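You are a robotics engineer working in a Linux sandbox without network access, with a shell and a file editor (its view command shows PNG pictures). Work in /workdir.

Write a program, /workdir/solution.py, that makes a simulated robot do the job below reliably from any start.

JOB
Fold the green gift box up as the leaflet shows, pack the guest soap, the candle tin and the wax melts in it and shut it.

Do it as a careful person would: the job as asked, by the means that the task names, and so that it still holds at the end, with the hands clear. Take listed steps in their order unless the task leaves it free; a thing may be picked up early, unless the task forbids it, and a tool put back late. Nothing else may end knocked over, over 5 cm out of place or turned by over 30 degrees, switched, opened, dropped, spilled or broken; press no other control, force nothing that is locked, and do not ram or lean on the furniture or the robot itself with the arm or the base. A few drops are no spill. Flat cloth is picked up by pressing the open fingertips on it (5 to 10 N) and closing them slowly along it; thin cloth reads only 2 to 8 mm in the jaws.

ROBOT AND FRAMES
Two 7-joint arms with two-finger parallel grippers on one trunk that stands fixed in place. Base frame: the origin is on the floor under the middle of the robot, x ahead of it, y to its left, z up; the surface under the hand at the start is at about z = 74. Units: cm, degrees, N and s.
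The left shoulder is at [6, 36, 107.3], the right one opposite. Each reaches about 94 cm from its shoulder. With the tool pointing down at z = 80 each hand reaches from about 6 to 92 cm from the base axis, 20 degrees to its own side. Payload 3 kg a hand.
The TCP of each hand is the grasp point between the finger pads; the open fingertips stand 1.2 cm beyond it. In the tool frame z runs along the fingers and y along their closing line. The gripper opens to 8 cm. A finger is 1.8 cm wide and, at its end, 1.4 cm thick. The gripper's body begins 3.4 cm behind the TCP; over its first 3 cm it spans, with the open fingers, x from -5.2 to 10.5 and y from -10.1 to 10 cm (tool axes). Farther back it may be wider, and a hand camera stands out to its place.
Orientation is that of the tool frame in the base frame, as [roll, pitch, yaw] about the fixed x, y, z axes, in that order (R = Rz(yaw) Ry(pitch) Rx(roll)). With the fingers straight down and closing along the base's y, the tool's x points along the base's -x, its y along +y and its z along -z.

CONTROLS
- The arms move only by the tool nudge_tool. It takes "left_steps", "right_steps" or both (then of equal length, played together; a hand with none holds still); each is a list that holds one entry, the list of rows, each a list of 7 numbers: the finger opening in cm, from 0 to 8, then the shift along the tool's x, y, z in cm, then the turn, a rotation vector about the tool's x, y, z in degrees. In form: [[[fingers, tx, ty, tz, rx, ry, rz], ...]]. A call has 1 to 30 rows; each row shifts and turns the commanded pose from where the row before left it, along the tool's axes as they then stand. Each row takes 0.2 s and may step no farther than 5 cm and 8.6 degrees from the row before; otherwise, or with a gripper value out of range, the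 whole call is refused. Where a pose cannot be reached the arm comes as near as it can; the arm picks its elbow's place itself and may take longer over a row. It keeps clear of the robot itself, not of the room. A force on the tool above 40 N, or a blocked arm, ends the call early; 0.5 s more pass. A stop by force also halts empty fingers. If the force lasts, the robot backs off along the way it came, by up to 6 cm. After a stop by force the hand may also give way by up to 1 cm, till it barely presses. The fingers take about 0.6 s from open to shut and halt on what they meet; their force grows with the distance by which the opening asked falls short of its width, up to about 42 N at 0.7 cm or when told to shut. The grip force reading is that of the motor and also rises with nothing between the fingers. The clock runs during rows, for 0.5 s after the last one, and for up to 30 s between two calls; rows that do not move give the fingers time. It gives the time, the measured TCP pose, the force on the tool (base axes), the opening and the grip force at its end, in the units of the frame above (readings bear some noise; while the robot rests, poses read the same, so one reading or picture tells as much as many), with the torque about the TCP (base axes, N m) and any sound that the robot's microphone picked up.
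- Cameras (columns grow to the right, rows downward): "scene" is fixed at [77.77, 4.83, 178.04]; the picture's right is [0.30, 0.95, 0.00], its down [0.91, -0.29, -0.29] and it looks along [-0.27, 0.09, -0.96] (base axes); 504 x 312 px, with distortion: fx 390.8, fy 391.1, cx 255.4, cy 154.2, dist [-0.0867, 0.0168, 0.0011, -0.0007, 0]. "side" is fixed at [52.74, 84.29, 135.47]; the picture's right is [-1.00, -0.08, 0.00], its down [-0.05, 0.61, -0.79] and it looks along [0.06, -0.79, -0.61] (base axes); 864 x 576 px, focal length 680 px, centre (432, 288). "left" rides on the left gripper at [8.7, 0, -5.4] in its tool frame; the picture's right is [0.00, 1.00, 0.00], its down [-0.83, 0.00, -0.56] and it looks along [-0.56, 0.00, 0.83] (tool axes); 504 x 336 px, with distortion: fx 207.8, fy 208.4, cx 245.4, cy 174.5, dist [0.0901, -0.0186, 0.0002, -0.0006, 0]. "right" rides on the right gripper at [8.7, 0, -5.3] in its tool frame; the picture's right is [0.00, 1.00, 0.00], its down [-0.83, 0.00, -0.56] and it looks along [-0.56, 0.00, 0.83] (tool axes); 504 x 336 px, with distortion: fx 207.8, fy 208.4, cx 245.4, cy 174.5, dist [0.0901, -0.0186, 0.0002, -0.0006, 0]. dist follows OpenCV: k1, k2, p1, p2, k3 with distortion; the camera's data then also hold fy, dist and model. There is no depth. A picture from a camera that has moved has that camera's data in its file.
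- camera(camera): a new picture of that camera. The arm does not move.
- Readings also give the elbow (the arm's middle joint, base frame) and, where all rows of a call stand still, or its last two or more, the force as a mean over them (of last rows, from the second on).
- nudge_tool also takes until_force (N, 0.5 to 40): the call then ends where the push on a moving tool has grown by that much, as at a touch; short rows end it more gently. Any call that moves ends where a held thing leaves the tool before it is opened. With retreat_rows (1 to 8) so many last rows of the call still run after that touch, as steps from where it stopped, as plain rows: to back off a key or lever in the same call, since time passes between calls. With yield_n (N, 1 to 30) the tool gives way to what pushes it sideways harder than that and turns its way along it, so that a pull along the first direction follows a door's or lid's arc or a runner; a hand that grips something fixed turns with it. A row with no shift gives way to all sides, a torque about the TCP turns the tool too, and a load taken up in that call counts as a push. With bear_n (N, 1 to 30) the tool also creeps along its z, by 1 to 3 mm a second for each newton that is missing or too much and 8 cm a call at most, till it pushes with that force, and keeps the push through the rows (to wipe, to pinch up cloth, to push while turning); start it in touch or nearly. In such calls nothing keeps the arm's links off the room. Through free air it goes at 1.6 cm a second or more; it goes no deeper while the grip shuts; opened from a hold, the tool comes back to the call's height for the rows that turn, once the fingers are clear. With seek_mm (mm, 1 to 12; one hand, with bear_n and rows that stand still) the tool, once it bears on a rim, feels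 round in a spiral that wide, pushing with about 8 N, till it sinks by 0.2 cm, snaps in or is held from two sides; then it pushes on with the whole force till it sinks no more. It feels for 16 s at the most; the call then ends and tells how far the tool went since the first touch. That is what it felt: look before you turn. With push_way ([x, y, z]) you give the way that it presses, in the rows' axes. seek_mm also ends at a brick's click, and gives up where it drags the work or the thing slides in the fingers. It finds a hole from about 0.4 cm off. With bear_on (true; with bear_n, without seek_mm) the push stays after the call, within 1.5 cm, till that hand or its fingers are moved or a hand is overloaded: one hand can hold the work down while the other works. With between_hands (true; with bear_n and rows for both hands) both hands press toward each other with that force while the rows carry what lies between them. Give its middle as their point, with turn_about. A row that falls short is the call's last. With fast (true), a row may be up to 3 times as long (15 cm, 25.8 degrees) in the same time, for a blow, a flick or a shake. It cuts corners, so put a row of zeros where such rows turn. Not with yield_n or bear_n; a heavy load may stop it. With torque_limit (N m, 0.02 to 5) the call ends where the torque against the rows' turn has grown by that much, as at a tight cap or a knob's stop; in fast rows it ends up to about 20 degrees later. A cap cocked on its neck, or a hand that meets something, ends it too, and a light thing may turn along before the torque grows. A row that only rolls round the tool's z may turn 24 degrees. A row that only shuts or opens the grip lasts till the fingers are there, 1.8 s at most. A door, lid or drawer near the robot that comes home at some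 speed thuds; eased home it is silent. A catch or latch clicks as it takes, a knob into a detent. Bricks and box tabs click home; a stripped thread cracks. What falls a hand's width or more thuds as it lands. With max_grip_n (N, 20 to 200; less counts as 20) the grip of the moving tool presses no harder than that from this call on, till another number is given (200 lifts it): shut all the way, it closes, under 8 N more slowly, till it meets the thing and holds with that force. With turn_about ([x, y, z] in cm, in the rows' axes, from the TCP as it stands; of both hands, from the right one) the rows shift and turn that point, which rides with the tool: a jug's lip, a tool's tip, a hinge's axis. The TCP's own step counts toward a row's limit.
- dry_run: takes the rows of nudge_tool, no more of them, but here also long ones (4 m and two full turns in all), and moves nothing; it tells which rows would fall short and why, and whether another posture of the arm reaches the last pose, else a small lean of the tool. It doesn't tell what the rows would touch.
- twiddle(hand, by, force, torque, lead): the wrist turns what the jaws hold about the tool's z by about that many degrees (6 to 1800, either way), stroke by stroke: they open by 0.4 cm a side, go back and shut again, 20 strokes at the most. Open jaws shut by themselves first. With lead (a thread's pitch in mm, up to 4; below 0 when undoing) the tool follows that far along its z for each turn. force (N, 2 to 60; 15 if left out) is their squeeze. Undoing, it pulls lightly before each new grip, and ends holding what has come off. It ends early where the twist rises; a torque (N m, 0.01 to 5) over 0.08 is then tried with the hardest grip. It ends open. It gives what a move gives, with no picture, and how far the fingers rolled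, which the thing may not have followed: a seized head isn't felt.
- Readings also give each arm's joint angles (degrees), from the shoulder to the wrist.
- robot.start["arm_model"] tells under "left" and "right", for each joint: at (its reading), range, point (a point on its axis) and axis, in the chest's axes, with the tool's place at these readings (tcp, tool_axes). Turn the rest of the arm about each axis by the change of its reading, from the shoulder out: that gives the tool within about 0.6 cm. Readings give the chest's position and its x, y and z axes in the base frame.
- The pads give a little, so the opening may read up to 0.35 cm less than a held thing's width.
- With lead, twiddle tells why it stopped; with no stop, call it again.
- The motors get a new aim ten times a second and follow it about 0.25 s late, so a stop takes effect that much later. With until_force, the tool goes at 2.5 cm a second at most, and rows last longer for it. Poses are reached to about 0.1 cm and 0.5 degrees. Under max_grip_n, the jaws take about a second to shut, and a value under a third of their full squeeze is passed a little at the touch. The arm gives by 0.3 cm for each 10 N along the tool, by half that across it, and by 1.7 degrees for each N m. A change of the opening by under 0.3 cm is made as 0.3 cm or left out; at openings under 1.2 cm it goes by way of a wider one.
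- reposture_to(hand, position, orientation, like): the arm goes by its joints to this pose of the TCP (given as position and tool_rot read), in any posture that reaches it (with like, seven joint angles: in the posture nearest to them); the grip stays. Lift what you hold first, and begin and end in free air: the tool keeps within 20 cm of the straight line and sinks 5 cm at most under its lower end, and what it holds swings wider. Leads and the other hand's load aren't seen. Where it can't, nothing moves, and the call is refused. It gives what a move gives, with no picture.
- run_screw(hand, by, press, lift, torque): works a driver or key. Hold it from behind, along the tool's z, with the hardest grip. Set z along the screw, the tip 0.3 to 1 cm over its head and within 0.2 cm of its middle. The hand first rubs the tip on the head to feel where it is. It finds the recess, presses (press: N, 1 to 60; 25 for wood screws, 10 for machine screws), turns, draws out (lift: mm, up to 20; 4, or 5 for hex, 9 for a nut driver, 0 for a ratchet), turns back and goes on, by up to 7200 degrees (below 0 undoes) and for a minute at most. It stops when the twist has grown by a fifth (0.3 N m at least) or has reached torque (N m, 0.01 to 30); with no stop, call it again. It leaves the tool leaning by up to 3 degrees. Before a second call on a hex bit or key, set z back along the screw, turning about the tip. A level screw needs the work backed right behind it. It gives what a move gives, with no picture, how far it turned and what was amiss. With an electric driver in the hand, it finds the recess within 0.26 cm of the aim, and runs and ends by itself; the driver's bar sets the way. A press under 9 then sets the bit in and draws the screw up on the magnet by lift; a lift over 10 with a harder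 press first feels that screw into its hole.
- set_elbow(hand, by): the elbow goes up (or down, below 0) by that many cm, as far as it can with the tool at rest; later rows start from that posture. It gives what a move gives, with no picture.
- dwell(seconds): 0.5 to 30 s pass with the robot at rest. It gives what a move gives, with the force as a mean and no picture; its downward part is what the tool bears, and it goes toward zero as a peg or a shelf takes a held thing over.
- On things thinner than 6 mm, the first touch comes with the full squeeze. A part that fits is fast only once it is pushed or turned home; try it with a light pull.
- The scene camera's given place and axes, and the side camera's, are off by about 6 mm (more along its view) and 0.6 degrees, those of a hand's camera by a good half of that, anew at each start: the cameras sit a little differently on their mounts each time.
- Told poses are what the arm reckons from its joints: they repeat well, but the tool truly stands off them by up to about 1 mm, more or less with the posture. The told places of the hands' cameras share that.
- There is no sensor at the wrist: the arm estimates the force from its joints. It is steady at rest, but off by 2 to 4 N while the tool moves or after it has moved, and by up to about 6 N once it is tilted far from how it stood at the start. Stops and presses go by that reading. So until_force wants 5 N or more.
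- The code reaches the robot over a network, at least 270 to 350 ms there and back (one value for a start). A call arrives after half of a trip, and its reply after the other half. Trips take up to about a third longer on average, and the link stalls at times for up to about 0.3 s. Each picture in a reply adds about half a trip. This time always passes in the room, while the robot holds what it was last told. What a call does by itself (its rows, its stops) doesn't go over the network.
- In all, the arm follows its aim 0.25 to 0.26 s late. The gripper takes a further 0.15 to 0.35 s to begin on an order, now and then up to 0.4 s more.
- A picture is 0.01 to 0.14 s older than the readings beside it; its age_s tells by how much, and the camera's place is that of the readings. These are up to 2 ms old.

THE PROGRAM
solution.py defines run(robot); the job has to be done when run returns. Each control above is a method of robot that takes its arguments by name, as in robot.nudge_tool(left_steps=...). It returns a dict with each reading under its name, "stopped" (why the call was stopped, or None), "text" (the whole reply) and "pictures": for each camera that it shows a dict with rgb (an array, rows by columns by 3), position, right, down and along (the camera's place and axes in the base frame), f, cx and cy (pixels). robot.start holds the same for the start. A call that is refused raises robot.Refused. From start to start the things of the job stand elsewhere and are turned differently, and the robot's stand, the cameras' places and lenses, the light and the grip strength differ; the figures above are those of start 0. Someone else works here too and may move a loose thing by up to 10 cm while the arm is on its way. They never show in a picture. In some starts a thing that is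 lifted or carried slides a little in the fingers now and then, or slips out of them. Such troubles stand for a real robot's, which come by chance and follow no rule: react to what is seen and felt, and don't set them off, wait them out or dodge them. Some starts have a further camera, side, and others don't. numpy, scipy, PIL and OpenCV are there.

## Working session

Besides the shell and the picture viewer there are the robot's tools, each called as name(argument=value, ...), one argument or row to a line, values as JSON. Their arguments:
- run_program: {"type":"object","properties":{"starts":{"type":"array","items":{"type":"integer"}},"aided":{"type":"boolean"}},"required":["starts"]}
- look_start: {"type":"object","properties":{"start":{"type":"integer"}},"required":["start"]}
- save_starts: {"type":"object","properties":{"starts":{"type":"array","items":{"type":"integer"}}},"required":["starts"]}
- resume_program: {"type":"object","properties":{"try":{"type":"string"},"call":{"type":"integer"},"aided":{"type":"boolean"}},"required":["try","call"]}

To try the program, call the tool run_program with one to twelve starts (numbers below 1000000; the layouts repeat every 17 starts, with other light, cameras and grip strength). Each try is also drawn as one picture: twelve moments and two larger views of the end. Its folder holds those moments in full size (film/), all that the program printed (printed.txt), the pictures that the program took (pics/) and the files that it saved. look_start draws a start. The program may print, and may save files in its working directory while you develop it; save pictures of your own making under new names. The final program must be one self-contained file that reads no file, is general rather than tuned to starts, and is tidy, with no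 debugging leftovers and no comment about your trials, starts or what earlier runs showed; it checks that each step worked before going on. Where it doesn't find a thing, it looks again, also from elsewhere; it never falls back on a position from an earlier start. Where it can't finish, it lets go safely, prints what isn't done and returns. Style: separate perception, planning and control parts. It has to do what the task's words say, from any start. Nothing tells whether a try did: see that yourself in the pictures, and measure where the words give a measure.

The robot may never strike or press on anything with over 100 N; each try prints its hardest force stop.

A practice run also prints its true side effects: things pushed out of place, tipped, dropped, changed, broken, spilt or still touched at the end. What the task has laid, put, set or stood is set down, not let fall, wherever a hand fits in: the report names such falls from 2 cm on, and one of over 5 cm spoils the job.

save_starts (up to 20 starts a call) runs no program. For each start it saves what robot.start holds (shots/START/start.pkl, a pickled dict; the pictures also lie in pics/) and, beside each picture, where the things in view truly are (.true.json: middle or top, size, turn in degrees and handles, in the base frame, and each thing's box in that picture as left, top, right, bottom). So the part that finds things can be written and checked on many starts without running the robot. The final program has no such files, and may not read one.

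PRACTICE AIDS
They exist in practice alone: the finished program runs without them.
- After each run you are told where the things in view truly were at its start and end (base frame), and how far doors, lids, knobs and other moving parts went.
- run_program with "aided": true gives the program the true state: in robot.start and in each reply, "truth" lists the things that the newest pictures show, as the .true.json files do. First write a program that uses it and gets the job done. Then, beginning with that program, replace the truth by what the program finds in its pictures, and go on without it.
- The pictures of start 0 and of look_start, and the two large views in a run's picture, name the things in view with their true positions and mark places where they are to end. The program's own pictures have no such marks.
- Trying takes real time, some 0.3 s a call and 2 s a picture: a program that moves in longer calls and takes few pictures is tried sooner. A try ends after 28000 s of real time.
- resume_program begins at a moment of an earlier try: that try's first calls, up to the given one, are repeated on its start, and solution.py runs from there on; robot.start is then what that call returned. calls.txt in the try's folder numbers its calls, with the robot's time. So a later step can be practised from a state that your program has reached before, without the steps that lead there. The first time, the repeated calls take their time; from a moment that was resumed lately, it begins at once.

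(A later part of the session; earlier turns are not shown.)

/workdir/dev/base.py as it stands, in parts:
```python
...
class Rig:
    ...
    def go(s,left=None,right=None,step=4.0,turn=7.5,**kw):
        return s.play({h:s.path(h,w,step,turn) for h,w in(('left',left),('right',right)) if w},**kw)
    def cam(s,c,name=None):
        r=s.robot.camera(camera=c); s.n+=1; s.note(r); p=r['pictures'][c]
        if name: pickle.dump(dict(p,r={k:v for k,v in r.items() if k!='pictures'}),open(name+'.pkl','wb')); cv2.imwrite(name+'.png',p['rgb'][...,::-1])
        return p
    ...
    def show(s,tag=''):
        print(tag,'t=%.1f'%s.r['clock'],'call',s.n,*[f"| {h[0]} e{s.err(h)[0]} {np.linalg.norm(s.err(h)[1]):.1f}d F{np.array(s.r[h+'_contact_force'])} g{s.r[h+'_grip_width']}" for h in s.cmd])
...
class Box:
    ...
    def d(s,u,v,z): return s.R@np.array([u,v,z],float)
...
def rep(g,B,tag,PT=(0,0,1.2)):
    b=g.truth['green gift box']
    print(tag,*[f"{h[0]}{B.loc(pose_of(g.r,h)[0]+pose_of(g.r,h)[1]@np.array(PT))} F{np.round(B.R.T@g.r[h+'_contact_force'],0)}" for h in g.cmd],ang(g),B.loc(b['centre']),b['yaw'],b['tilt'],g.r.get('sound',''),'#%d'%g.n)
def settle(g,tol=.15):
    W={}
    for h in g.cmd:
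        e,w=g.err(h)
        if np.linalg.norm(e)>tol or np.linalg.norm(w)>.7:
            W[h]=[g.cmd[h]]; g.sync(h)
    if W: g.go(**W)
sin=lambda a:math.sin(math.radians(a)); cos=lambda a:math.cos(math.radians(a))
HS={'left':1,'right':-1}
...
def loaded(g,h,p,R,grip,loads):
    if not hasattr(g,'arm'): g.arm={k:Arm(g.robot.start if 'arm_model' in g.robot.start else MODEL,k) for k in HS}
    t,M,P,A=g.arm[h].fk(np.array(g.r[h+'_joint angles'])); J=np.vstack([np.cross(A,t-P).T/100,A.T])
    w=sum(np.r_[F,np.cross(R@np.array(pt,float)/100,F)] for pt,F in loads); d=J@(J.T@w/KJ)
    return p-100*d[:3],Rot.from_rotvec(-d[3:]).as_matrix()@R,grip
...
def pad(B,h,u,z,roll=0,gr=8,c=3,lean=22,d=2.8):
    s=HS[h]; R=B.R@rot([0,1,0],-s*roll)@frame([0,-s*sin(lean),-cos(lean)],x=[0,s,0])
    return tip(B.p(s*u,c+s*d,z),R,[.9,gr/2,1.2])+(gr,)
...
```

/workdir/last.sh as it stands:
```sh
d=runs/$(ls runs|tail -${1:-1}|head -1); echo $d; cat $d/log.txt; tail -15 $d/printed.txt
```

run_program(
  starts=[6],
  aided=true,
)

```text
start 6: the program ran to its end; ended at 72 s after 29 calls; force stops 0; side effects: none; picture: runs/044_start6/film.png
truly, at the start (base frame, cm): green gift box middle [58.0, -5.0, 74.1], turned -2.0 degrees; guest soap middle [44.0, -22.3, 75.1], turned -26.0 degrees; green gift box inside top [58.0, -4.8, 74.3], turned -2.0 degrees; candle tin middle [64.4, -35.8, 75.1], turned -15.0 degrees; wax melts middle [46.7, -32.6, 75.0], turned 111.0 degrees; green gift box back wall middle [58.5, 6.2, 74.1], turned to -0.0 degrees (shut 90.0, open 0.0); green gift box right back ear middle [69.1, 5.7, 74.1], turned to 0.0 degrees (shut 90.0, open 0.0); green gift box right side middle [68.7, -5.4, 74.1], turned to -0.0 degrees (shut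 90.0, open 0.0); green gift box lid middle [58.9, 16.8, 74.1], turned to 0.0 degrees (shut 90.0, open 0.0); green gift box left back ear middle [47.8, 6.6, 74.1], turned to 0.0 degrees (shut 90.0, open 0.0); green gift box right lid wing middle [68.6, 16.7, 74.1], turned to 0.0 degrees (shut 90.0, open 0.0); green gift box left side middle [47.4, -4.5, 74.1], turned to -0.0 degrees (shut 90.0, open 0.0); green gift box left lid wing middle [49.3, 17.6, 74.1], turned to 0.0 degrees (shut 90.0, open 0.0); green gift box front wall middle [57.5, -16.2, 74.1], turned to -0.0 degrees (shut 90.0, open 0.0); gift box leaflet middle [89.5, 11.9, 87.3], turned -103.0 degrees; green gift box right front ear middle [68.2, -16.7, 74.1], turned to -0.0 degrees (shut 90.0, open 0.0)
truly, at the end (base frame, cm): green gift box middle [49.5, 4.2, 74.2], turned 2.0 degrees; guest soap middle [43.9, -22.3, 75.1], turned -25.0 degrees; green gift box inside top [49.5, 4.4, 74.3], turned 2.0 degrees; candle tin middle [64.4, -35.8, 75.1], turned -15.0 degrees; wax melts middle [46.7, -32.6, 75.0], turned 111.0 degrees; green gift box left lid wing middle [39.0, 26.0, 74.5], turned to 8.9 degrees (shut 90.0, open 0.0); green gift box right lid wing middle [58.2, 26.7, 74.4], turned to 8.6 degrees (shut 90.0, open 0.0); green gift box lid middle [48.6, 26.0, 74.1], turned to 0.0 degrees (shut 90.0, open 0.0); green gift box left back ear middle [38.4, 14.9, 74.2], turned to 0.0 degrees (shut 90.0, open 0.0); green gift box lid flap middle [48.3, 36.2, 74.2], turned to 0.1 degrees (shut 90.0, open 0.0); green gift box back wall middle [49.1, 15.4, 74.2], turned to -0.0 degrees (shut 90.0, open 0.0); green gift box right back ear middle [59.7, 15.8, 74.2], turned to 0.0 degrees (shut 90.0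, open 0.0); green gift box left side middle [38.8, 3.8, 74.2], turned to 0.1 degrees (shut 90.0, open 0.0); green gift box right side middle [60.2, 4.6, 74.2], turned to 0.1 degrees (shut 90.0, open 0.0); green gift box front wall middle [49.9, -6.9, 74.2], turned to -0.0 degrees (shut 90.0, open 0.0); gift box leaflet middle [89.5, 11.9, 87.3], turned -103.0 degrees
truly, parts that move: green gift box back wall turns from 90 (shut) to 0 (open) degrees: -0 at the start, -0 to -0 on the way, -0 at the end; green gift box right back ear turns from 90 (shut) to 0 (open) degrees: 0 at the start, 0 to 0 on the way, 0 at the end; green gift box right side turns from 90 (shut) to 0 (open) degrees: -0 at the start, -0 to 0.1 on the way, 0.1 at the end; green gift box lid turns from 90 (shut) to 0 (open) degrees: 0 at the start, 0 to 0 on the way, 0 at the end; green gift box left back ear turns from 90 (shut) to 0 (open) degrees: 0 at the start, 0 to 0 on the way, 0 at the end; green gift box right lid wing turns from 90 (shut) to 0 (open) degrees: 0 at the start, 0 to 9 on the way, 8.6 at the end; green gift box left side turns from 90 (shut) to 0 (open) degrees: -0 at the start, -0 to 0.1 on the way, 0.1 at the end; green gift box left lid wing turns from 90 (shut) to 0 (open) degrees: 0 at the start, 0 to 8.9 on the way, 8.9 at the end
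```

```bash
cd /workdir; sh last.sh | cut -c1-220
```

```text
runs/044_start6
dragged l[-2.25  9.61 11.5 ] F[-1. -1.  1.] r[ -0.67 -54.3   25.29] F[ 1. -0. -1.]  [0.  0.  0.2] 0.0 0  #7
 t=22.7 call 11 | l e[0.04 0.03 0.06] 0.2d F[-1.1  0.6  0.2] g8.0 | r e[ 0.01  0.06 -0.08] 0.1d F[ 0.7  0.2 -1.6] g8.0
sq l[11.86 25.63  0.08] F[15.  2.  8.] r[-11.83  20.76   0.11] F[-19.  -0.   5.]  [ 0.1 -0.1  0.2] 0.0 0  #13
42 l[10.32 25.43  2.5 ] F[ 6. -2.  9.] r[-10.21  20.53   2.77] F[-3. -1.  6.] LLW=9 RLW=9 [ 0.  -0.3  0.2] 1.0 0  #14
rel l[12.78 25.61  3.1 ] F[-2. -1.  1.] r[-12.84  21.1    3.02] F[1. 1. 0.] LLW=9 RLW=9 [ 0.1 -0.3  0.2] 1.0 0  #15
150 l[ 4.5 25.3  1.7] F[-0. -0.  2.] r[-4.71 20.96  1.66] F[ 1.  2. -2.] LLW=9 RLW=9 [-0.1 -0.1  0.2] 2.0 0  #20
   rel l[ 9.14 25.43  3.41] F[-2.  0.  0.] r[-9.05 21.27  3.3 ] F[ 0.  1. -0.] LLW=9 RLW=9 [-0.1 -0.1  0.2] 2.0 0  #21
160 l[ 4.29 25.4   1.18] F[-2. -1.  2.] r[-4.56 20.96  1.07] F[-1.  1.  0.] LLW=9 RLW=9 [-0.1 -0.1  0.2] 2.0 0  #22
   rel l[ 8.96 25.39  3.4 ] F[-1. -1.  2.] r[-8.93 21.26  3.4 ] F[ 1.  1. -1.] LLW=9 RLW=9 [-0.1 -0.1  0.2] 2.0 0  #23
168 l[ 4.22 25.41  0.74] F[0. 0. 1.] r[-4.51 20.95  0.46] F[0. 2. 1.] LLW=9 RLW=9 [-0.1 -0.1  0.2] 2.0 0  #24
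   rel l[ 8.98 25.38  3.39] F[-1. -1.  1.] r[-8.86 21.32  3.34] F[ 1.  1. -0.] LLW=9 RLW=9 [-0.1 -0.1  0.2] 2.0 0  #25
176 l[ 4.17 25.42  0.35] F[-1. -2.  2.] r[-4.49 20.98  0.32] F[-2. -1.  7.] LLW=9 RLW=9 [-0.1 -0.1  0.2] 2.0 0  #26
   rel l[ 8.99 25.44  3.43] F[-1. -1.  2.] r[-8.89 21.25  3.34] F[ 0.  2. -1.] LLW=9 RLW=9 [-0.1 -0.1  0.2] 2.0 0  #27
```

```bash
cd /workdir; cat > dev/sk.py <<'E'
def scoop_pair(g,B,hu,w,c,d=2.3,F=25):
    e=hu+w; PO=[.9,4,1.2]; PI=[.9,-5.15,1.2]
    def P(h,u,z,roll,H=0,V=0,N=0):
        s=HS[h]; return loaded(g,h,*pad(B,h,u,z,roll,c=c,d=d),[(PO,B.d(s*H,0,V)),(PI,B.d(0,0,N))])
    both=lambda *W,**k:g.go(**{h:[P(h,*w) for w in W] for h in HS},**k)
    both((e+.85,9,-4)); settle(g); both((e+.85,1,-4)); settle(g); g.show()
    both((e+.85,.03,-4,0,4),(e,.03,-4,0,4),(e,.03,-4,8,4),step=.3)
    both((e,.03,-1.7,8,3,3),(e,.03,-1.7,F,2,6),step=.3,turn=1); rep(g,B,'sq',PO)
    def A(a):
        M=min(1.9*a,24+.1*a); m=math.degrees(math.asin(M/w/F)); z=.18+w*sin(a)-.15*cos(a)
        return (hu+w*cos(a)+.15*sin(a),z,math.degrees(math.asin((z-.33)/9.15)),F*cos(a-m),F*sin(a-m),6)
    for a0 in (0,12,24): both(*[A(a0+a) for a in range(2,13,2)]); rep(g,B,a0+12,PO)
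    both((e+.85,2.5,10),step=.5); rep(g,B,'rel',PO)
def bend_pair(g,B,hu,w,c,tops,d=2.1):
    G=3.4; PO=[.9,G/2,1.2]; r=w-.8
    def P(h,u,z,H=0,V=0):
        s=HS[h]; return loaded(g,h,*pad(B,h,u,z,0,G,c=c,d=d,lean=25),[(PO,B.d(s*H,0,V))])
    both=lambda *W,**k:g.go(**{h:[P(h,*w) for w in W] for h in HS},**k)
    def A(a,on=1,out=0):
        M=on*(24+.1*a)
        if a<=90: return (hu+w*cos(a)+.15*sin(a)+out,.15+w*sin(a)-.15*cos(a)-np.interp(a,[10,45],[.5,.8]),M/w/max(sin(a),.45),2*on)
        return (hu+r*cos(a)+(.15+out)*sin(a),.15+r*sin(a)-(.15+out)*cos(a),M/r*sin(a),-M/r*cos(a))
    both((hu+w+1.05,3.5)); both(A(10,0,1)); settle(g); both(A(10,0)); now=10
    for top in tops:
        both(*[A(a,min(1,(a-now)/12)) for a in list(np.arange(now+4,top-2,6))+[top]],step=1); rep(g,B,top,PO)
        if top<100: now=top-12; continue
        now=70
        both(*[A(a,max(0,(a-now-12)/(top-now-12))) for a in np.arange(top-4,now,-8)],step=1); rep(g,B,'   rel',PO)
    both((hu+2,9))
E
cat > dev/e4.py <<'E'
def run(robot):
    g=Rig(robot); B=Box(g)
    scoop_pair(g,B,7.71,4.19,23.3); g.cam('side','s1'); B=Box(g)
    bend_pair(g,B,7.71,4.19,23.3,(40,150,160,168,176)); g.cam('side','s2')
E
cat dev/base.py dev/sk.py dev/e4.py > solution.py
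```

```text
(no output)
```

resume_program(
  try="044_start6",
  call=8,
  aided=true,
)

```text
start 6: the program ran to its end; ended at 76 s after 25 calls; force stops 0; side effects: none; picture: runs/045_start6/film.png
truly, at the start (base frame, cm): green gift box middle [58.0, -5.0, 74.1], turned -2.0 degrees; guest soap middle [44.0, -22.3, 75.1], turned -26.0 degrees; green gift box inside top [58.0, -4.8, 74.3], turned -2.0 degrees; candle tin middle [64.4, -35.8, 75.1], turned -15.0 degrees; wax melts middle [46.7, -32.6, 75.0], turned 111.0 degrees; green gift box back wall middle [58.5, 6.2, 74.1], turned to -0.0 degrees (shut 90.0, open 0.0); green gift box right back ear middle [69.1, 5.7, 74.1], turned to 0.0 degrees (shut 90.0, open 0.0); green gift box right side middle [68.7, -5.4, 74.1], turned to -0.0 degrees (shut 90.0, open 0.0); green gift box lid middle [58.9, 16.8, 74.1], turned to 0.0 degrees (shut 90.0, open 0.0); green gift box left back ear middle [47.8, 6.6, 74.1], turned to 0.0 degrees (shut 90.0, open 0.0); green gift box right lid wing middle [68.6, 16.7, 74.1], turned to 0.0 degrees (shut 90.0, open 0.0); green gift box left side middle [47.4, -4.5, 74.1], turned to -0.0 degrees (shut 90.0, open 0.0); green gift box left lid wing middle [49.3, 17.6, 74.1], turned to 0.0 degrees (shut 90.0, open 0.0); green gift box front wall middle [57.5, -16.2, 74.1], turned to -0.0 degrees (shut 90.0, open 0.0); gift box leaflet middle [89.5, 11.9, 87.3], turned -103.0 degrees; green gift box right front ear middle [68.2, -16.7, 74.1], turned to -0.0 degrees (shut 90.0, open 0.0)
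truly, at the end (base frame, cm): green gift box middle [51.8, 3.9, 74.2], turned 1.0 degrees; guest soap middle [43.9, -22.3, 75.1], turned -25.0 degrees; green gift box inside top [51.7, 4.1, 74.3], turned 1.0 degrees; candle tin middle [64.4, -35.8, 75.1], turned -15.0 degrees; wax melts middle [46.7, -32.6, 75.0], turned 111.0 degrees; green gift box left lid wing middle [42.0, 25.9, 74.9], turned to 23.1 degrees (shut 90.0, open 0.0); green gift box right lid wing middle [61.0, 26.1, 74.7], turned to 17.7 degrees (shut 90.0, open 0.0); green gift box lid middle [51.5, 25.7, 74.1], turned to 0.0 degrees (shut 90.0, open 0.0); green gift box lid flap middle [51.4, 35.9, 74.2], turned to 0.1 degrees (shut 90.0, open 0.0); green gift box left back ear middle [41.0, 14.9, 74.2], turned to 0.0 degrees (shut 90.0, open 0.0); green gift box back wall middle [51.6, 15.1, 74.2], turned to -0.0 degrees (shut 90.0, open 0.0); green gift box right back ear middle [62.3, 15.1, 74.2], turned to 0.0 degrees (shut 90.0, open 0.0); green gift box left side middle [41.1, 3.8, 74.2], turned to 0.2 degrees (shut 90.0, open 0.0); green gift box right side middle [62.4, 4.0, 74.2], turned to 0.8 degrees (shut 90.0, open 0.0); gift box leaflet middle [89.5, 11.9, 87.3], turned -103.0 degrees; green gift box front wall middle [51.9, -7.3, 74.2], turned to -0.0 degrees (shut 90.0, open 0.0)
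truly, parts that move: green gift box back wall turns from 90 (shut) to 0 (open) degrees: -0 at the start, -0.1 to -0 on the way, -0 at the end; green gift box right back ear turns from 90 (shut) to 0 (open) degrees: 0 at the start, 0 to 0 on the way, 0 at the end; green gift box right side turns from 90 (shut) to 0 (open) degrees: -0 at the start, -0 to 0.8 on the way, 0.8 at the end; green gift box lid turns from 90 (shut) to 0 (open) degrees: 0 at the start, 0 to 0 on the way, 0 at the end; green gift box left back ear turns from 90 (shut) to 0 (open) degrees: 0 at the start, 0 to 0 on the way, 0 at the end; green gift box right lid wing turns from 90 (shut) to 0 (open) degrees: 0 at the start, 0 to 35.3 on the way, 17.7 at the end; green gift box left side turns from 90 (shut) to 0 (open) degrees: -0 at the start, -0 to 0.2 on the way, 0.2 at the end; green gift box left lid wing turns from 90 (shut) to 0 (open) degrees: 0 at the start, 0 to 37.1 on the way, 23.1 at the end
```

```bash
cd /workdir; sh last.sh | cut -c1-220
```

```text
runs/045_start6
 t=22.9 call 3 | l e[-0.04 -0.07 -0.02] 0.1d F[-1.2  0.6  0.9] g8.0 | r e[-0.01  0.14  0.04] 0.3d F[-0.1  0.8 -0.1] g8.0
sq l[11.79 25.56  0.09] F[23.  2.  8.] r[-11.85  20.7    0.09] F[-24.   0.   3.]  [ 0.2 -0.1  0.1] 0.0 0  #5
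12 l[11.71 25.61  0.78] F[24.  4.  6.] r[-11.75  20.66   0.91] F[-22.  -4.   1.] LLW=11 RLW=10 [ 0.2 -0.1  0.2] 1.0 0  #6
24 l[11.49 25.6   1.65] F[22.  3.  8.] r[-11.52  20.66   1.71] F[-24.  -2.   4.] LLW=23 RLW=22 [ 0.3 -0.1  0.2] 1.0 0  #7
36 l[11.04 25.63  2.48] F[22.  2. 12.] r[-11.03  20.66   2.61] F[-20.  -1.   8.] LLW=37 RLW=35 [ 0.3 -0.1  0.2] 1.0 0  #8
rel l[12.72 25.48  2.57] F[-2. -1.  0.] r[-12.76  21.06   2.59] F[1. 2. 0.] LLW=14 RLW=13 [ 0.3 -0.3  0.2] 1.0 0  #9
40 l[11.27 25.52  1.93] F[16.  0.  5.] r[-11.37  21.04   1.89] F[-16.  -3.   2.] LLW=27 RLW=27 [ 0.1 -0.1  0.2] 1.0 0  #15
150 l[ 4.37 25.3   1.49] F[-1. -0.  2.] r[-4.66 20.86  1.48] F[0. 1. 0.] LLW=25 RLW=18 RS=1 [ 1.89 -0.43  0.2 ] 1.0 0  #16
   rel l[ 8.97 25.39  3.15] F[-2. -1.  2.] r[-8.91 21.18  3.24] F[-1.  2. -0.] LLW=25 RLW=18 RS=1 [ 1.89 -0.43  0.2 ] 1.0 0  #17
160 l[ 4.17 25.35  1.01] F[-1. -0.  3.] r[-4.47 20.82  0.87] F[-1.  0.  0.] LLW=25 RLW=18 RS=1 [ 1.89 -0.43  0.2 ] 1.0 0  #18
   rel l[ 8.89 25.39  3.2 ] F[-1. -0.  1.] r[-8.81 21.17  3.22] F[0. 1. 1.] LLW=25 RLW=18 RS=1 [ 1.89 -0.43  0.2 ] 1.0 0  #19
168 l[ 4.14 25.36  0.59] F[-1. -1.  1.] r[-4.49 20.84  0.43] F[-1.  2.  2.] LLW=24 RLW=18 RS=1 [ 1.89 -0.43  0.2 ] 1.0 0  #20
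   rel l[ 8.91 25.32  3.28] F[-1. -2.  1.] r[-8.77 21.16  3.23] F[ 1.  1. -1.] LLW=24 RLW=18 RS=1 [ 1.89 -0.43  0.2 ] 1.0 0  #21
176 l[ 4.05 25.36  0.32] F[-1. -2.  6.] r[-4.44 20.88  0.36] F[-3. -1.  9.] LLW=23 RLW=18 RS=1 [ 1.89 -0.43  0.2 ] 1.0 0  #22
   rel l[ 8.86 25.35  3.21] F[-1. -0.  0.] r[-8.83 21.22  3.19] F[1. 1. 0.] LLW=23 RLW=18 RS=1 [ 1.99 -0.43  0.2 ] 1.0 0  #23
```

```bash
cd /workdir; python - <<'E'
s=open('dev/sk.py').read()
s=s.replace("for a0 in (0,12,24): both(*[A(a0+a) for a in range(2,13,2)]); rep(g,B,a0+12,PO)","for a0 in (0,24): both(*[A(a0+a) for a in range(2,25,2)]); rep(g,B,a0+24,PO)")
s=s.replace("both((e+.85,2.5,10),step=.5)","both((e+.85,3.1,12),step=.5)")
s=s.replace("pad(B,h,u,z,0,G,c=c,d=d,lean=25),[(PO,B.d(s*H,0,V))])","pad(B,h,u-H/60,z,0,G,c=c,d=d,lean=25),[(PO,B.d(s*H,0,V))])")
s=s.replace("np.interp(a,[10,45],[.5,.8]),M/w/max(sin(a),.45),2*on)","np.interp(a,[16,45],[.9,.9]),M/w/sin(a),2*on)")
s=s.replace("both(A(10,0,1)); settle(g); both(A(10,0)); now=10","both(A(16,0,1)); settle(g); both(A(16,0),A(16,.8),step=.3); rep(g,B,'in',PO); now=16")
s=s.replace("min(1,(a-now)/12)) for a in list(np.arange(now+4,top-2,6))","1 if now<60 else min(1,(a-now)/25)) for a in list(np.arange(now+4,top-2,5))")
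s=s.replace("if top<100: now=top-12; continue","if top<100: now=top; continue")
s=s.replace("r=w-.8","r=w-.9")
open('dev/sk.py','w').write(s)
E
sed -i 's/(40,150,160,168,176)/(32,55,150,160,168,176)/' dev/e4.py
cat dev/base.py dev/sk.py dev/e4.py > solution.py
```

```text
(no output)
```

resume_program(
  try="044_start6",
  call=8,
  aided=true,
)

```text
start 6: the program ran to its end; ended at 82 s after 25 calls; force stops 0; side effects: none; picture: runs/046_start6/film.png
truly, at the start (base frame, cm): green gift box middle [58.0, -5.0, 74.1], turned -2.0 degrees; guest soap middle [44.0, -22.3, 75.1], turned -26.0 degrees; green gift box inside top [58.0, -4.8, 74.3], turned -2.0 degrees; candle tin middle [64.4, -35.8, 75.1], turned -15.0 degrees; wax melts middle [46.7, -32.6, 75.0], turned 111.0 degrees; green gift box back wall middle [58.5, 6.2, 74.1], turned to -0.0 degrees (shut 90.0, open 0.0); green gift box right back ear middle [69.1, 5.7, 74.1], turned to 0.0 degrees (shut 90.0, open 0.0); green gift box right side middle [68.7, -5.4, 74.1], turned to -0.0 degrees (shut 90.0, open 0.0); green gift box lid middle [58.9, 16.8, 74.1], turned to 0.0 degrees (shut 90.0, open 0.0); green gift box left back ear middle [47.8, 6.6, 74.1], turned to 0.0 degrees (shut 90.0, open 0.0); green gift box right lid wing middle [68.6, 16.7, 74.1], turned to 0.0 degrees (shut 90.0, open 0.0); green gift box left side middle [47.4, -4.5, 74.1], turned to -0.0 degrees (shut 90.0, open 0.0); green gift box left lid wing middle [49.3, 17.6, 74.1], turned to 0.0 degrees (shut 90.0, open 0.0); green gift box front wall middle [57.5, -16.2, 74.1], turned to -0.0 degrees (shut 90.0, open 0.0); gift box leaflet middle [89.5, 11.9, 87.3], turned -103.0 degrees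; green gift box right front ear middle [68.2, -16.7, 74.1], turned to -0.0 degrees (shut 90.0, open 0.0)
truly, at the end (base frame, cm): green gift box middle [50.7, 4.2, 74.2], turned 1.0 degrees; guest soap middle [43.9, -22.3, 75.1], turned -25.0 degrees; green gift box inside top [50.7, 4.4, 74.3], turned 1.0 degrees; candle tin middle [64.4, -35.8, 75.1], turned -15.0 degrees; wax melts middle [46.7, -32.6, 75.0], turned 111.0 degrees; green gift box left lid wing middle [40.6, 26.1, 74.7], turned to 16.4 degrees (shut 90.0, open 0.0); green gift box right lid wing middle [59.8, 26.5, 74.7], turned to 16.5 degrees (shut 90.0, open 0.0); green gift box lid middle [50.2, 26.0, 74.1], turned to 0.0 degrees (shut 90.0, open 0.0); green gift box lid flap middle [50.0, 36.2, 74.2], turned to 0.1 degrees (shut 90.0, open 0.0); green gift box left back ear middle [39.8, 15.1, 74.2], turned to 0.0 degrees (shut 90.0, open 0.0); green gift box back wall middle [50.4, 15.4, 74.2], turned to -0.0 degrees (shut 90.0, open 0.0); green gift box right back ear middle [61.1, 15.5, 74.2], turned to 0.0 degrees (shut 90.0, open 0.0); green gift box left side middle [40.0, 4.0, 74.2], turned to 0.3 degrees (shut 90.0, open 0.0); green gift box right side middle [61.3, 4.4, 74.2], turned to 0.1 degrees (shut 90.0, open 0.0); green gift box left front ear middle [40.3, -7.3, 74.2], turned to 0.0 degrees (shut 90.0, open 0.0); green gift box front wall middle [50.9, -7.0, 74.2], turned to -0.0 degrees (shut 90.0, open 0.0)
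truly, parts that move: green gift box back wall turns from 90 (shut) to 0 (open) degrees: -0 at the start, -0 to -0 on the way, -0 at the end; green gift box right back ear turns from 90 (shut) to 0 (open) degrees: 0 at the start, 0 to 0 on the way, 0 at the end; green gift box right side turns from 90 (shut) to 0 (open) degrees: -0 at the start, -0 to 0.1 on the way, 0.1 at the end; green gift box lid turns from 90 (shut) to 0 (open) degrees: 0 at the start, 0 to 0 on the way, 0 at the end; green gift box left back ear turns from 90 (shut) to 0 (open) degrees: 0 at the start, 0 to 0 on the way, 0 at the end; green gift box right lid wing turns from 90 (shut) to 0 (open) degrees: 0 at the start, 0 to 48.5 on the way, 16.5 at the end; green gift box left side turns from 90 (shut) to 0 (open) degrees: -0 at the start, -0 to 0.3 on the way, 0.3 at the end; green gift box left lid wing turns from 90 (shut) to 0 (open) degrees: 0 at the start, 0 to 50.1 on the way, 16.4 at the end
```

```bash
cd /workdir; sh last.sh | cut -c1-220
```

```text
runs/046_start6
 t=22.9 call 3 | l e[-0.04 -0.07 -0.02] 0.1d F[-1.2  0.6  0.9] g8.0 | r e[-0.01  0.14  0.04] 0.3d F[-0.1  0.8 -0.1] g8.0
sq l[11.79 25.56  0.09] F[23.  2.  8.] r[-11.85  20.7    0.09] F[-24.   0.   3.]  [ 0.2 -0.1  0.1] 0.0 0  #5
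24 l[11.4  25.6   1.63] F[26.  3.  8.] r[-11.56  20.59   1.75] F[-22.  -6.   8.] LLW=24 RLW=22 [ 0.2 -0.2  0.2] 1.0 0  #6
48 l[10.34 25.58  3.22] F[18.  4. 17.] r[-10.46  20.62   3.29] F[-16.   3.  11.] LLW=50 RLW=48 [ 0.2 -0.2  0.2] 1.0 0  #7
rel l[12.8  25.52  3.17] F[-2. -0.  1.] r[-12.72  21.08   3.19] F[-0.  2.  0.] LLW=22 RLW=21 [ 0.4 -0.3  0.2] 1.0 0  #8
in l[11.76 25.53  0.36] F[21.  2.  9.] r[-11.66  21.15   0.39] F[-23.   0.   4.] LLW=3 RLW=2 [ 0.1 -0.   0.2] 1.0 0  #13
32 l[11.45 25.53  1.31] F[18.  3.  6.] r[-11.53  21.05   1.19] F[-18.  -1.   2.] LLW=15 RLW=16 [ 0.5  -0.11  0.2 ] 2.0 0  #14
55 l[ 9.63 25.25  2.09] F[-2. -0.  0.] r[-9.64 21.    2.48] F[-0.  1. -0.] LLW=16 RLW=16 [ 0.8  -0.11  0.2 ] 1.0 0  #15
150 l[ 4.26 25.31  1.3 ] F[-2. -1.  3.] r[-4.64 20.83  1.39] F[-0.  2.  0.] LLW=16 RLW=16 [ 0.8  -0.11  0.2 ] 1.0 0  #16
   rel l[ 8.97 25.41  3.01] F[-2. -0.  1.] r[-9.07 21.15  3.03] F[1. 1. 0.] LLW=16 RLW=16 [ 0.8  -0.11  0.2 ] 1.0 0  #17
160 l[ 4.14 25.3   0.84] F[-0.  0.  1.] r[-4.56 20.81  0.73] F[-0.  2.  0.] LLW=16 RLW=16 [ 0.8  -0.11  0.2 ] 1.0 0  #18
   rel l[ 8.79 25.39  3.08] F[-2. -1.  1.] r[-8.92 21.16  3.12] F[ 0.  0. -1.] LLW=16 RLW=16 [ 0.8  -0.11  0.2 ] 1.0 0  #19
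168 l[ 4.05 25.39  0.49] F[-1. -1.  2.] r[-4.59 20.77  0.37] F[1. 1. 3.] LLW=16 RLW=16 [ 0.8  -0.11  0.2 ] 1.0 0  #20
   rel l[ 8.82 25.4   3.09] F[-1. -1.  1.] r[-8.91 21.13  3.11] F[ 1.  2. -2.] LLW=16 RLW=16 [ 0.8  -0.11  0.2 ] 1.0 0  #21
176 l[ 4.05 25.33  0.31] F[-2. -2. 10.] r[-4.62 20.78  0.33] F[-2. -2. 11.] LLW=16 RLW=16 [ 0.8  -0.11  0.2 ] 1.0 0  #22
   rel l[ 8.73 25.36  3.  ] F[-2. -1.  2.] r[-8.92 21.12  3.1 ] F[ 1.  1. -2.] LLW=16 RLW=16 [ 0.8  -0.11  0.2 ] 1.0 0  #23
```

```bash
cd /workdir; python - <<'E'
s=open('dev/sk.py').read()
i=s.index('def bend_pair')
s=s[:i]+'''def bend_pair(g,B,hu,w,c,tops,d=2.1):
    r=w-.9; PO=[.9,1.7,1.2]
    def P(h,u,z,H=0,V=0,G=3.4):
        s=HS[h]; return loaded(g,h,*pad(B,h,u-H/60,z,-3*(G>3.4),G,c=c,d=d,lean=25),[([.9,G/2,1.2],B.d(s*H,0,V))])
    both=lambda *W,**k:g.go(**{h:[P(h,*w) for w in W] for h in HS},**k)
    def A(a,on=1,out=0):
        M=on*(24+.1*a); G=np.interp(a,[25,70],[w+1.5,3.4])
        if a<=90: return (hu+w*cos(a)+.15*sin(a)+out,.15+w*sin(a)-.15*cos(a)-.9,M/w/sin(a),2*on,G)
        return (hu+r*cos(a)+(.15+out)*sin(a),.15+r*sin(a)-(.15+out)*cos(a),M/r*sin(a),-M/r*cos(a),G)
    both((hu+w+1,3.5,0,0,w+1.5)); both(A(18,0,1)); settle(g); both(A(18,0),A(18,.8),step=.3); rep(g,B,'in',PO); now=18
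    for top in tops:
        both(*[A(a,1 if now<60 else min(1,(a-now)/25)) for a in list(np.arange(now+4,top-2,5))+[top]],step=1); rep(g,B,top,PO)
        if top<100: now=top; continue
        now=70
        both(*[A(a,max(0,(a-now-12)/(top-now-12))) for a in np.arange(top-4,now,-8)],step=1); rep(g,B,'   rel',PO)
    both((hu+2,9))
'''
open('dev/sk.py','w').write(s)
E
cat > dev/e4.py <<'E'
def run(robot):
    g=Rig(robot); B=Box(g)
    bend_pair(g,B,7.71,4.19,23.3,(32,55,150,160,168,176)); g.cam('side','s2')
E
cat dev/base.py dev/sk.py dev/e4.py > solution.py
```

```text
(no output)
```

resume_program(
  try="046_start6",
  call=17,
  aided=true,
)

```text
start 6: the program ran to its end; ended at 82 s after 15 calls; force stops 0; side effects: none; picture: runs/047_start6/film.png
truly, at the start (base frame, cm): green gift box middle [58.0, -5.0, 74.1], turned -2.0 degrees; guest soap middle [44.0, -22.3, 75.1], turned -26.0 degrees; green gift box inside top [58.0, -4.8, 74.3], turned -2.0 degrees; candle tin middle [64.4, -35.8, 75.1], turned -15.0 degrees; wax melts middle [46.7, -32.6, 75.0], turned 111.0 degrees; green gift box back wall middle [58.5, 6.2, 74.1], turned to -0.0 degrees (shut 90.0, open 0.0); green gift box right back ear middle [69.1, 5.7, 74.1], turned to 0.0 degrees (shut 90.0, open 0.0); green gift box right side middle [68.7, -5.4, 74.1], turned to -0.0 degrees (shut 90.0, open 0.0); green gift box lid middle [58.9, 16.8, 74.1], turned to 0.0 degrees (shut 90.0, open 0.0); green gift box left back ear middle [47.8, 6.6, 74.1], turned to 0.0 degrees (shut 90.0, open 0.0); green gift box right lid wing middle [68.6, 16.7, 74.1], turned to 0.0 degrees (shut 90.0, open 0.0); green gift box left side middle [47.4, -4.5, 74.1], turned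 to -0.0 degrees (shut 90.0, open 0.0); green gift box left lid wing middle [49.3, 17.6, 74.1], turned to 0.0 degrees (shut 90.0, open 0.0); green gift box front wall middle [57.5, -16.2, 74.1], turned to -0.0 degrees (shut 90.0, open 0.0); gift box leaflet middle [89.5, 11.9, 87.3], turned -103.0 degrees; green gift box right front ear middle [68.2, -16.7, 74.1], turned to -0.0 degrees (shut 90.0, open 0.0)
truly, at the end (base frame, cm): green gift box middle [53.7, 4.7, 74.2], turned 1.0 degrees; guest soap middle [43.9, -22.3, 75.1], turned -25.0 degrees; green gift box inside top [53.7, 4.8, 74.3], turned 1.0 degrees; candle tin middle [64.4, -35.8, 75.1], turned -15.0 degrees; wax melts middle [46.7, -32.6, 75.0], turned 111.0 degrees; green gift box left lid wing middle [44.7, 26.7, 75.8], turned to 59.4 degrees (shut 90.0, open 0.0); green gift box right lid wing middle [61.3, 26.9, 76.1], turned to 84.1 degrees (shut 90.0, open 0.0); green gift box lid middle [53.4, 26.5, 74.1], turned to 0.0 degrees (shut 90.0, open 0.0); green gift box lid flap middle [53.3, 36.7, 74.2], turned to 0.1 degrees (shut 90.0, open 0.0); green gift box left back ear middle [42.9, 15.6, 74.2], turned to 0.0 degrees (shut 90.0, open 0.0); green gift box back wall middle [53.6, 15.8, 74.2], turned to -0.0 degrees (shut 90.0, open 0.0); green gift box right back ear middle [64.2, 15.9, 74.2], turned to 0.0 degrees (shut 90.0, open 0.0); green gift box left side middle [43.0, 4.5, 74.2], turned to 1.2 degrees (shut 90.0, open 0.0); green gift box right side middle [64.4, 4.8, 74.2], turned to 0.3 degrees (shut 90.0, open 0.0); green gift box left front ear middle [43.2, -6.7, 74.2], turned to 0.2 degrees (shut 90.0, open 0.0); green gift box front wall middle [53.9, -6.5, 74.2], turned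 to 0.2 degrees (shut 90.0, open 0.0)
truly, parts that move: green gift box back wall turns from 90 (shut) to 0 (open) degrees: -0 at the start, -0.1 to 0.1 on the way, -0 at the end; green gift box right back ear turns from 90 (shut) to 0 (open) degrees: 0 at the start, 0 to 0 on the way, 0 at the end; green gift box right side turns from 90 (shut) to 0 (open) degrees: -0 at the start, -0 to 0.3 on the way, 0.3 at the end; green gift box lid turns from 90 (shut) to 0 (open) degrees: 0 at the start, 0 to 0.1 on the way, 0 at the end; green gift box left back ear turns from 90 (shut) to 0 (open) degrees: 0 at the start, 0 to 0 on the way, 0 at the end; green gift box right lid wing turns from 90 (shut) to 0 (open) degrees: 0 at the start, 0 to 161.1 on the way, 84.1 at the end; green gift box left side turns from 90 (shut) to 0 (open) degrees: -0 at the start, -0 to 1.2 on the way, 1.2 at the end; green gift box left lid wing turns from 90 (shut) to 0 (open) degrees: 0 at the start, 0 to 142.5 on the way, 59.4 at the end
```

```bash
cd /workdir; sh last.sh | cut -c1-220
```

```text
runs/047_start6
in l[10.25 25.39  0.47] F[14.  0.  5.] r[-10.2   21.09   0.83] F[-16.  -1.   4.] LLW=27 RLW=22 [-0.1  0.   0.2] 1.0 0  #3
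32 l[10.05 25.41  1.33] F[9. 2. 4.] r[-9.89 21.11  1.59] F[-10.   1.   2.] LLW=40 RLW=36 [0.  0.  0.2] 1.0 0  #4
55 l[ 9.46 25.32  2.37] F[ 3.  1. -0.] r[-9.5  20.93  2.58] F[-6.  0.  0.] LLW=67 LS=1 RLW=51 [-0.3  -0.09  0.3 ] 1.0 1  #5
150 l[ 4.4  25.28  1.65] F[-0. -2.  5.] r[-4.62 20.9   1.86] F[-3.  2.  5.] LLW=142 LS=1 RLW=161 [2.3  0.06 0.2 ] 4.0 0  #6
   rel l[ 8.95 25.39  3.43] F[-4. -1.  8.] r[-9.04 21.2   3.17] F[1. 1. 0.] LLW=54 LS=1 RLW=130 [3.61 0.44 0.2 ] 0.0 0  #7
160 l[ 4.15 25.31  1.01] F[ 0. -0.  2.] r[-4.62 20.82  0.88] F[-0.  1.  1.] LLW=73 LS=1 RLW=84 [ 3.8  -0.07  0.2 ] 0.0 0  #8
   rel l[ 8.81 25.29  3.28] F[-1. -1.  2.] r[-8.86 21.19  3.23] F[1. 1. 1.] LLW=66 LS=1 RLW=84 [3.5  0.14 0.2 ] 1.0 0  #9
168 l[ 4.04 25.26  0.66] F[-1. -2.  1.] r[-4.65 20.84  0.45] F[1. 1. 1.] LLW=66 LS=1 RLW=84 [ 4.   -0.07  0.2 ] -1.0 0  #10
   rel l[ 8.85 25.39  3.27] F[-1. -1.  1.] r[-8.85 21.14  3.27] F[-0.  2. -2.] LLW=62 LS=1 RLW=84 [3.7  0.14 0.2 ] 1.0 0  #11
176 l[ 4.03 25.29  0.35] F[-1. -1.  5.] r[-4.51 20.83  0.33] F[-1. -2.  8.] LLW=62 LS=1 RLW=84 [4.2  0.03 0.2 ] -2.0 0  #12
   rel l[ 8.82 25.33  3.22] F[-2. -1.  1.] r[-8.81 21.1   3.25] F[ 2.  1. -1.] LLW=59 LS=1 RLW=84 [3.81 0.33 0.1 ] 1.0 0  #13
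```

```bash
cd /workdir; python - <<'E'
s=open('dev/sk.py').read()
i=s.index('def bend_pair')
s=s[:i]+'''def bend_pair(g,B,hu,w,c,top,d=2.1,zstop=.7):
    r=w-.9; PO=[.9,1.7,1.2]
    def P(h,u,z,H=0,V=0,G=3.4):
        s=HS[h]; return loaded(g,h,*pad(B,h,u-H/60,z,np.interp(G,[3.4,5],[0,-3]),G,c=c,d=d,lean=25),[([.9,G/2,1.2],B.d(s*H,0,V))])
    def go(h,*W,**k): return g.go(**{h:[P(h,*w) for w in W]},**k)
    both=lambda *W,**k:g.go(**{h:[P(h,*w) for w in W] for h in HS},**k)
    def A(a,on=1,out=0):
        M=on*(24+.03*a); G=np.interp(a,[25,70,100,140],[w+1.5,3.4,3.4,1.5])
        if a<=90: return (hu+w*cos(a)+.15*sin(a)+out,.15+w*sin(a)-.15*cos(a)-.9,M/w/sin(a),2*on,G)
        return (hu+r*cos(a)+(.15+out)*sin(a),.15+r*sin(a)-(.15+out)*cos(a),M/r*sin(a),-M/r*cos(a),G)
    both((hu+w+1,3.5,0,0,w+1.5)); both(A(18,0,1)); settle(g); both(A(18,0),step=.3); rep(g,B,'in',PO)
    for h in HS:
        now=18
        for t in (45,90,130,top):
            go(h,*[A(a) for a in list(np.arange(now+(4 if now>18 else 0),t-2,5))+[t]],step=1); rep(g,B,t,PO); now=t
        go(h,*[A(a,max(0,(a-100)/(top-100))) for a in np.arange(top-4,70,-8)],step=1); rep(g,B,'   rel',PO)
        if h=='left': go(h,(hu+1.2,zstop+1.5,0,0,3.4),(hu+.2,zstop,0,0,3.4),step=1); rep(g,B,'stop',PO); g.cam('side','s1'); go('right',A(18,0,1)); go('right',A(18,0),step=.3)
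    both((hu+2,9))
'''
open('dev/sk.py','w').write(s)
E
cat > dev/e4.py <<'E'
def run(robot):
    g=Rig(robot); B=Box(g)
    bend_pair(g,B,7.71,4.19,23.3,172); rep(g,B,'end'); g.cam('side','s2')
E
cat dev/base.py dev/sk.py dev/e4.py > solution.py
```

```text
(no output)
```

resume_program(
  try="046_start6",
  call=17,
  aided=true,
)

```text
start 6: the program ran to its end; ended at 76 s after 19 calls; force stops 0; side effects: none; picture: runs/048_start6/film.png
truly, at the start (base frame, cm): green gift box middle [58.0, -5.0, 74.1], turned -2.0 degrees; guest soap middle [44.0, -22.3, 75.1], turned -26.0 degrees; green gift box inside top [58.0, -4.8, 74.3], turned -2.0 degrees; candle tin middle [64.4, -35.8, 75.1], turned -15.0 degrees; wax melts middle [46.7, -32.6, 75.0], turned 111.0 degrees; green gift box back wall middle [58.5, 6.2, 74.1], turned to -0.0 degrees (shut 90.0, open 0.0); green gift box right back ear middle [69.1, 5.7, 74.1], turned to 0.0 degrees (shut 90.0, open 0.0); green gift box right side middle [68.7, -5.4, 74.1], turned to -0.0 degrees (shut 90.0, open 0.0); green gift box lid middle [58.9, 16.8, 74.1], turned to 0.0 degrees (shut 90.0, open 0.0); green gift box left back ear middle [47.8, 6.6, 74.1], turned to 0.0 degrees (shut 90.0, open 0.0); green gift box right lid wing middle [68.6, 16.7, 74.1], turned to 0.0 degrees (shut 90.0, open 0.0); green gift box left side middle [47.4, -4.5, 74.1], turned to -0.0 degrees (shut 90.0, open 0.0); green gift box left lid wing middle [49.3, 17.6, 74.1], turned to 0.0 degrees (shut 90.0, open 0.0); green gift box front wall middle [57.5, -16.2, 74.1], turned to -0.0 degrees (shut 90.0, open 0.0); gift box leaflet middle [89.5, 11.9, 87.3], turned -103.0 degrees; green gift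 box right front ear middle [68.2, -16.7, 74.1], turned to -0.0 degrees (shut 90.0, open 0.0)
truly, at the end (base frame, cm): green gift box middle [51.1, 4.2, 74.2], turned 4.0 degrees; guest soap middle [43.9, -22.3, 75.1], turned -25.0 degrees; green gift box inside top [51.1, 4.3, 74.3], turned 4.0 degrees; candle tin middle [64.4, -35.8, 75.1], turned -15.0 degrees; wax melts middle [46.7, -32.6, 75.0], turned 111.0 degrees; green gift box left lid wing middle [42.0, 25.7, 76.1], turned to 90.7 degrees (shut 90.0, open 0.0); green gift box right lid wing middle [57.3, 26.8, 76.1], turned to 90.4 degrees (shut 90.0, open 0.0); green gift box lid middle [49.6, 25.9, 74.1], turned to 0.0 degrees (shut 90.0, open 0.0); green gift box lid flap middle [49.0, 36.1, 74.2], turned to 0.1 degrees (shut 90.0, open 0.0); green gift box left back ear middle [39.8, 14.5, 74.2], turned to 0.0 degrees (shut 90.0, open 0.0); green gift box back wall middle [50.4, 15.3, 74.2], turned to -0.0 degrees (shut 90.0, open 0.0); green gift box right back ear middle [61.0, 16.0, 74.2], turned to 0.0 degrees (shut 90.0, open 0.0); green gift box left side middle [40.5, 3.4, 74.2], turned to 1.3 degrees (shut 90.0, open 0.0); green gift box right side middle [61.8, 4.9, 74.2], turned to 0.5 degrees (shut 90.0, open 0.0); green gift box left front ear middle [41.3, -7.8, 74.2], turned to 0.0 degrees (shut 90.0, open 0.0); green gift box front wall middle [51.9, -7.0, 74.2], turned to 0.0 degrees (shut 90.0, open 0.0)
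truly, parts that move: green gift box back wall turns from 90 (shut) to 0 (open) degrees: -0 at the start, -0.3 to -0 on the way, -0 at the end; green gift box right back ear turns from 90 (shut) to 0 (open) degrees: 0 at the start, 0 to 0 on the way, 0 at the end; green gift box right side turns from 90 (shut) to 0 (open) degrees: -0 at the start, -0 to 0.5 on the way, 0.5 at the end; green gift box lid turns from 90 (shut) to 0 (open) degrees: 0 at the start, 0 to 0.1 on the way, 0 at the end; green gift box left back ear turns from 90 (shut) to 0 (open) degrees: 0 at the start, 0 to 0 on the way, 0 at the end; green gift box right lid wing turns from 90 (shut) to 0 (open) degrees: 0 at the start, 0 to 172 on the way, 90.4 at the end; green gift box left side turns from 90 (shut) to 0 (open) degrees: -0 at the start, -0 to 1.4 on the way, 1.3 at the end; green gift box left lid wing turns from 90 (shut) to 0 (open) degrees: 0 at the start, 0 to 172 on the way, 90.7 at the end
```

```bash
cd /workdir; sh last.sh | cut -c1-220
```

```text
runs/048_start6
in l[10.52 25.41  0.44] F[-0. -1.  2.] r[-10.6   21.19   0.46] F[-1.  2. -1.] LLW=22 RLW=21 [-0.1  0.   0.2] 1.0 0  #3
45 l[ 9.75 25.29  1.89] F[4. 0. 1.] r[-10.9   21.2    0.46] F[-5.  1. -1.] LLW=24 LS=1 RLW=39 [-0.5   0.01  0.4 ] 1.0 1  #4
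90 l[ 7.6  25.3   3.31] F[ 3. -0.  1.] r[-10.85  21.22   0.46] F[-4.  1.  0.] LLW=24 LS=1 RLW=85 [-0.4   0.01  0.3 ] 1.0 1  #5
130 l[ 6.03 25.31  2.61] F[ 4. -0.  2.] r[-10.89  21.2    0.48] F[-5.  1.  0.] LLW=23 LS=1 RLW=129 [-0.4   0.01  0.2 ] 1.0 0  #6
172 l[ 5.15 25.33  0.72] F[-1. -1.  6.] r[-10.72  21.21   0.49] F[-3.  2. -1.] LLW=23 LS=1 RLW=172 [-0.1  0.1  0.2] 2.0 0  #7
   rel l[ 9.09 25.39  3.14] F[-2. -1.  2.] r[-10.6   21.2    0.46] F[-0.  2. -1.] LLW=23 LS=1 RLW=90 [ 0.1 -0.   0.2] 2.0 0  #8
stop l[ 7.79 25.35  0.71] F[-1. -0.  2.] r[-10.6   21.2    0.46] F[-0.  1. -1.] LLW=23 LS=1 RLW=90 [ 0.1 -0.   0.2] 2.0 0  #9
45 l[ 8.04 25.48  0.74] F[3. 0. 0.] r[-9.69 21.    2.17] F[-5.  0. -1.] LLW=40 LS=1 RLW=102 [ 0.9  -0.02  0.5 ] 2.0 2  #13
90 l[ 7.99 25.47  0.72] F[2. 0. 0.] r[-7.58 20.96  3.35] F[-4.  1.  0.] LLW=87 LS=1 RLW=103 [ 0.9  -0.02  0.3 ] 2.0 1  #14
130 l[ 8.03 25.51  0.74] F[3. 1. 1.] r[-6.16 20.88  2.68] F[-3.  0.  3.] LLW=126 LS=1 RLW=103 RS=0 [ 1.4  -0.12  0.2 ] 3.0 0  #15
172 l[ 7.87 25.43  0.74] F[1. 0. 2.] r[-5.37 20.9   0.72] F[0. 1. 5.] LLW=172 LS=1 RLW=98 RS=0 [ 1.3  -0.12  0.2 ] 4.0 0  #16
   rel l[ 7.85 25.42  0.7 ] F[-1. -0.  1.] r[-9.13 21.14  3.17] F[ 0.  2. -1.] LLW=91 LS=1 RLW=91 RS=0 [ 1.2  -0.12  0.2 ] 4.0 0  #17
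end l[ 7.91 24.56  9.33] F[-1. -0.  0.] r[-7.97 21.94  9.33] F[-0.  1. -1.] LLW=91 LS=1 RLW=90 RS=0 [ 1.2  -0.12  0.2 ] 4.0 0  #18
```

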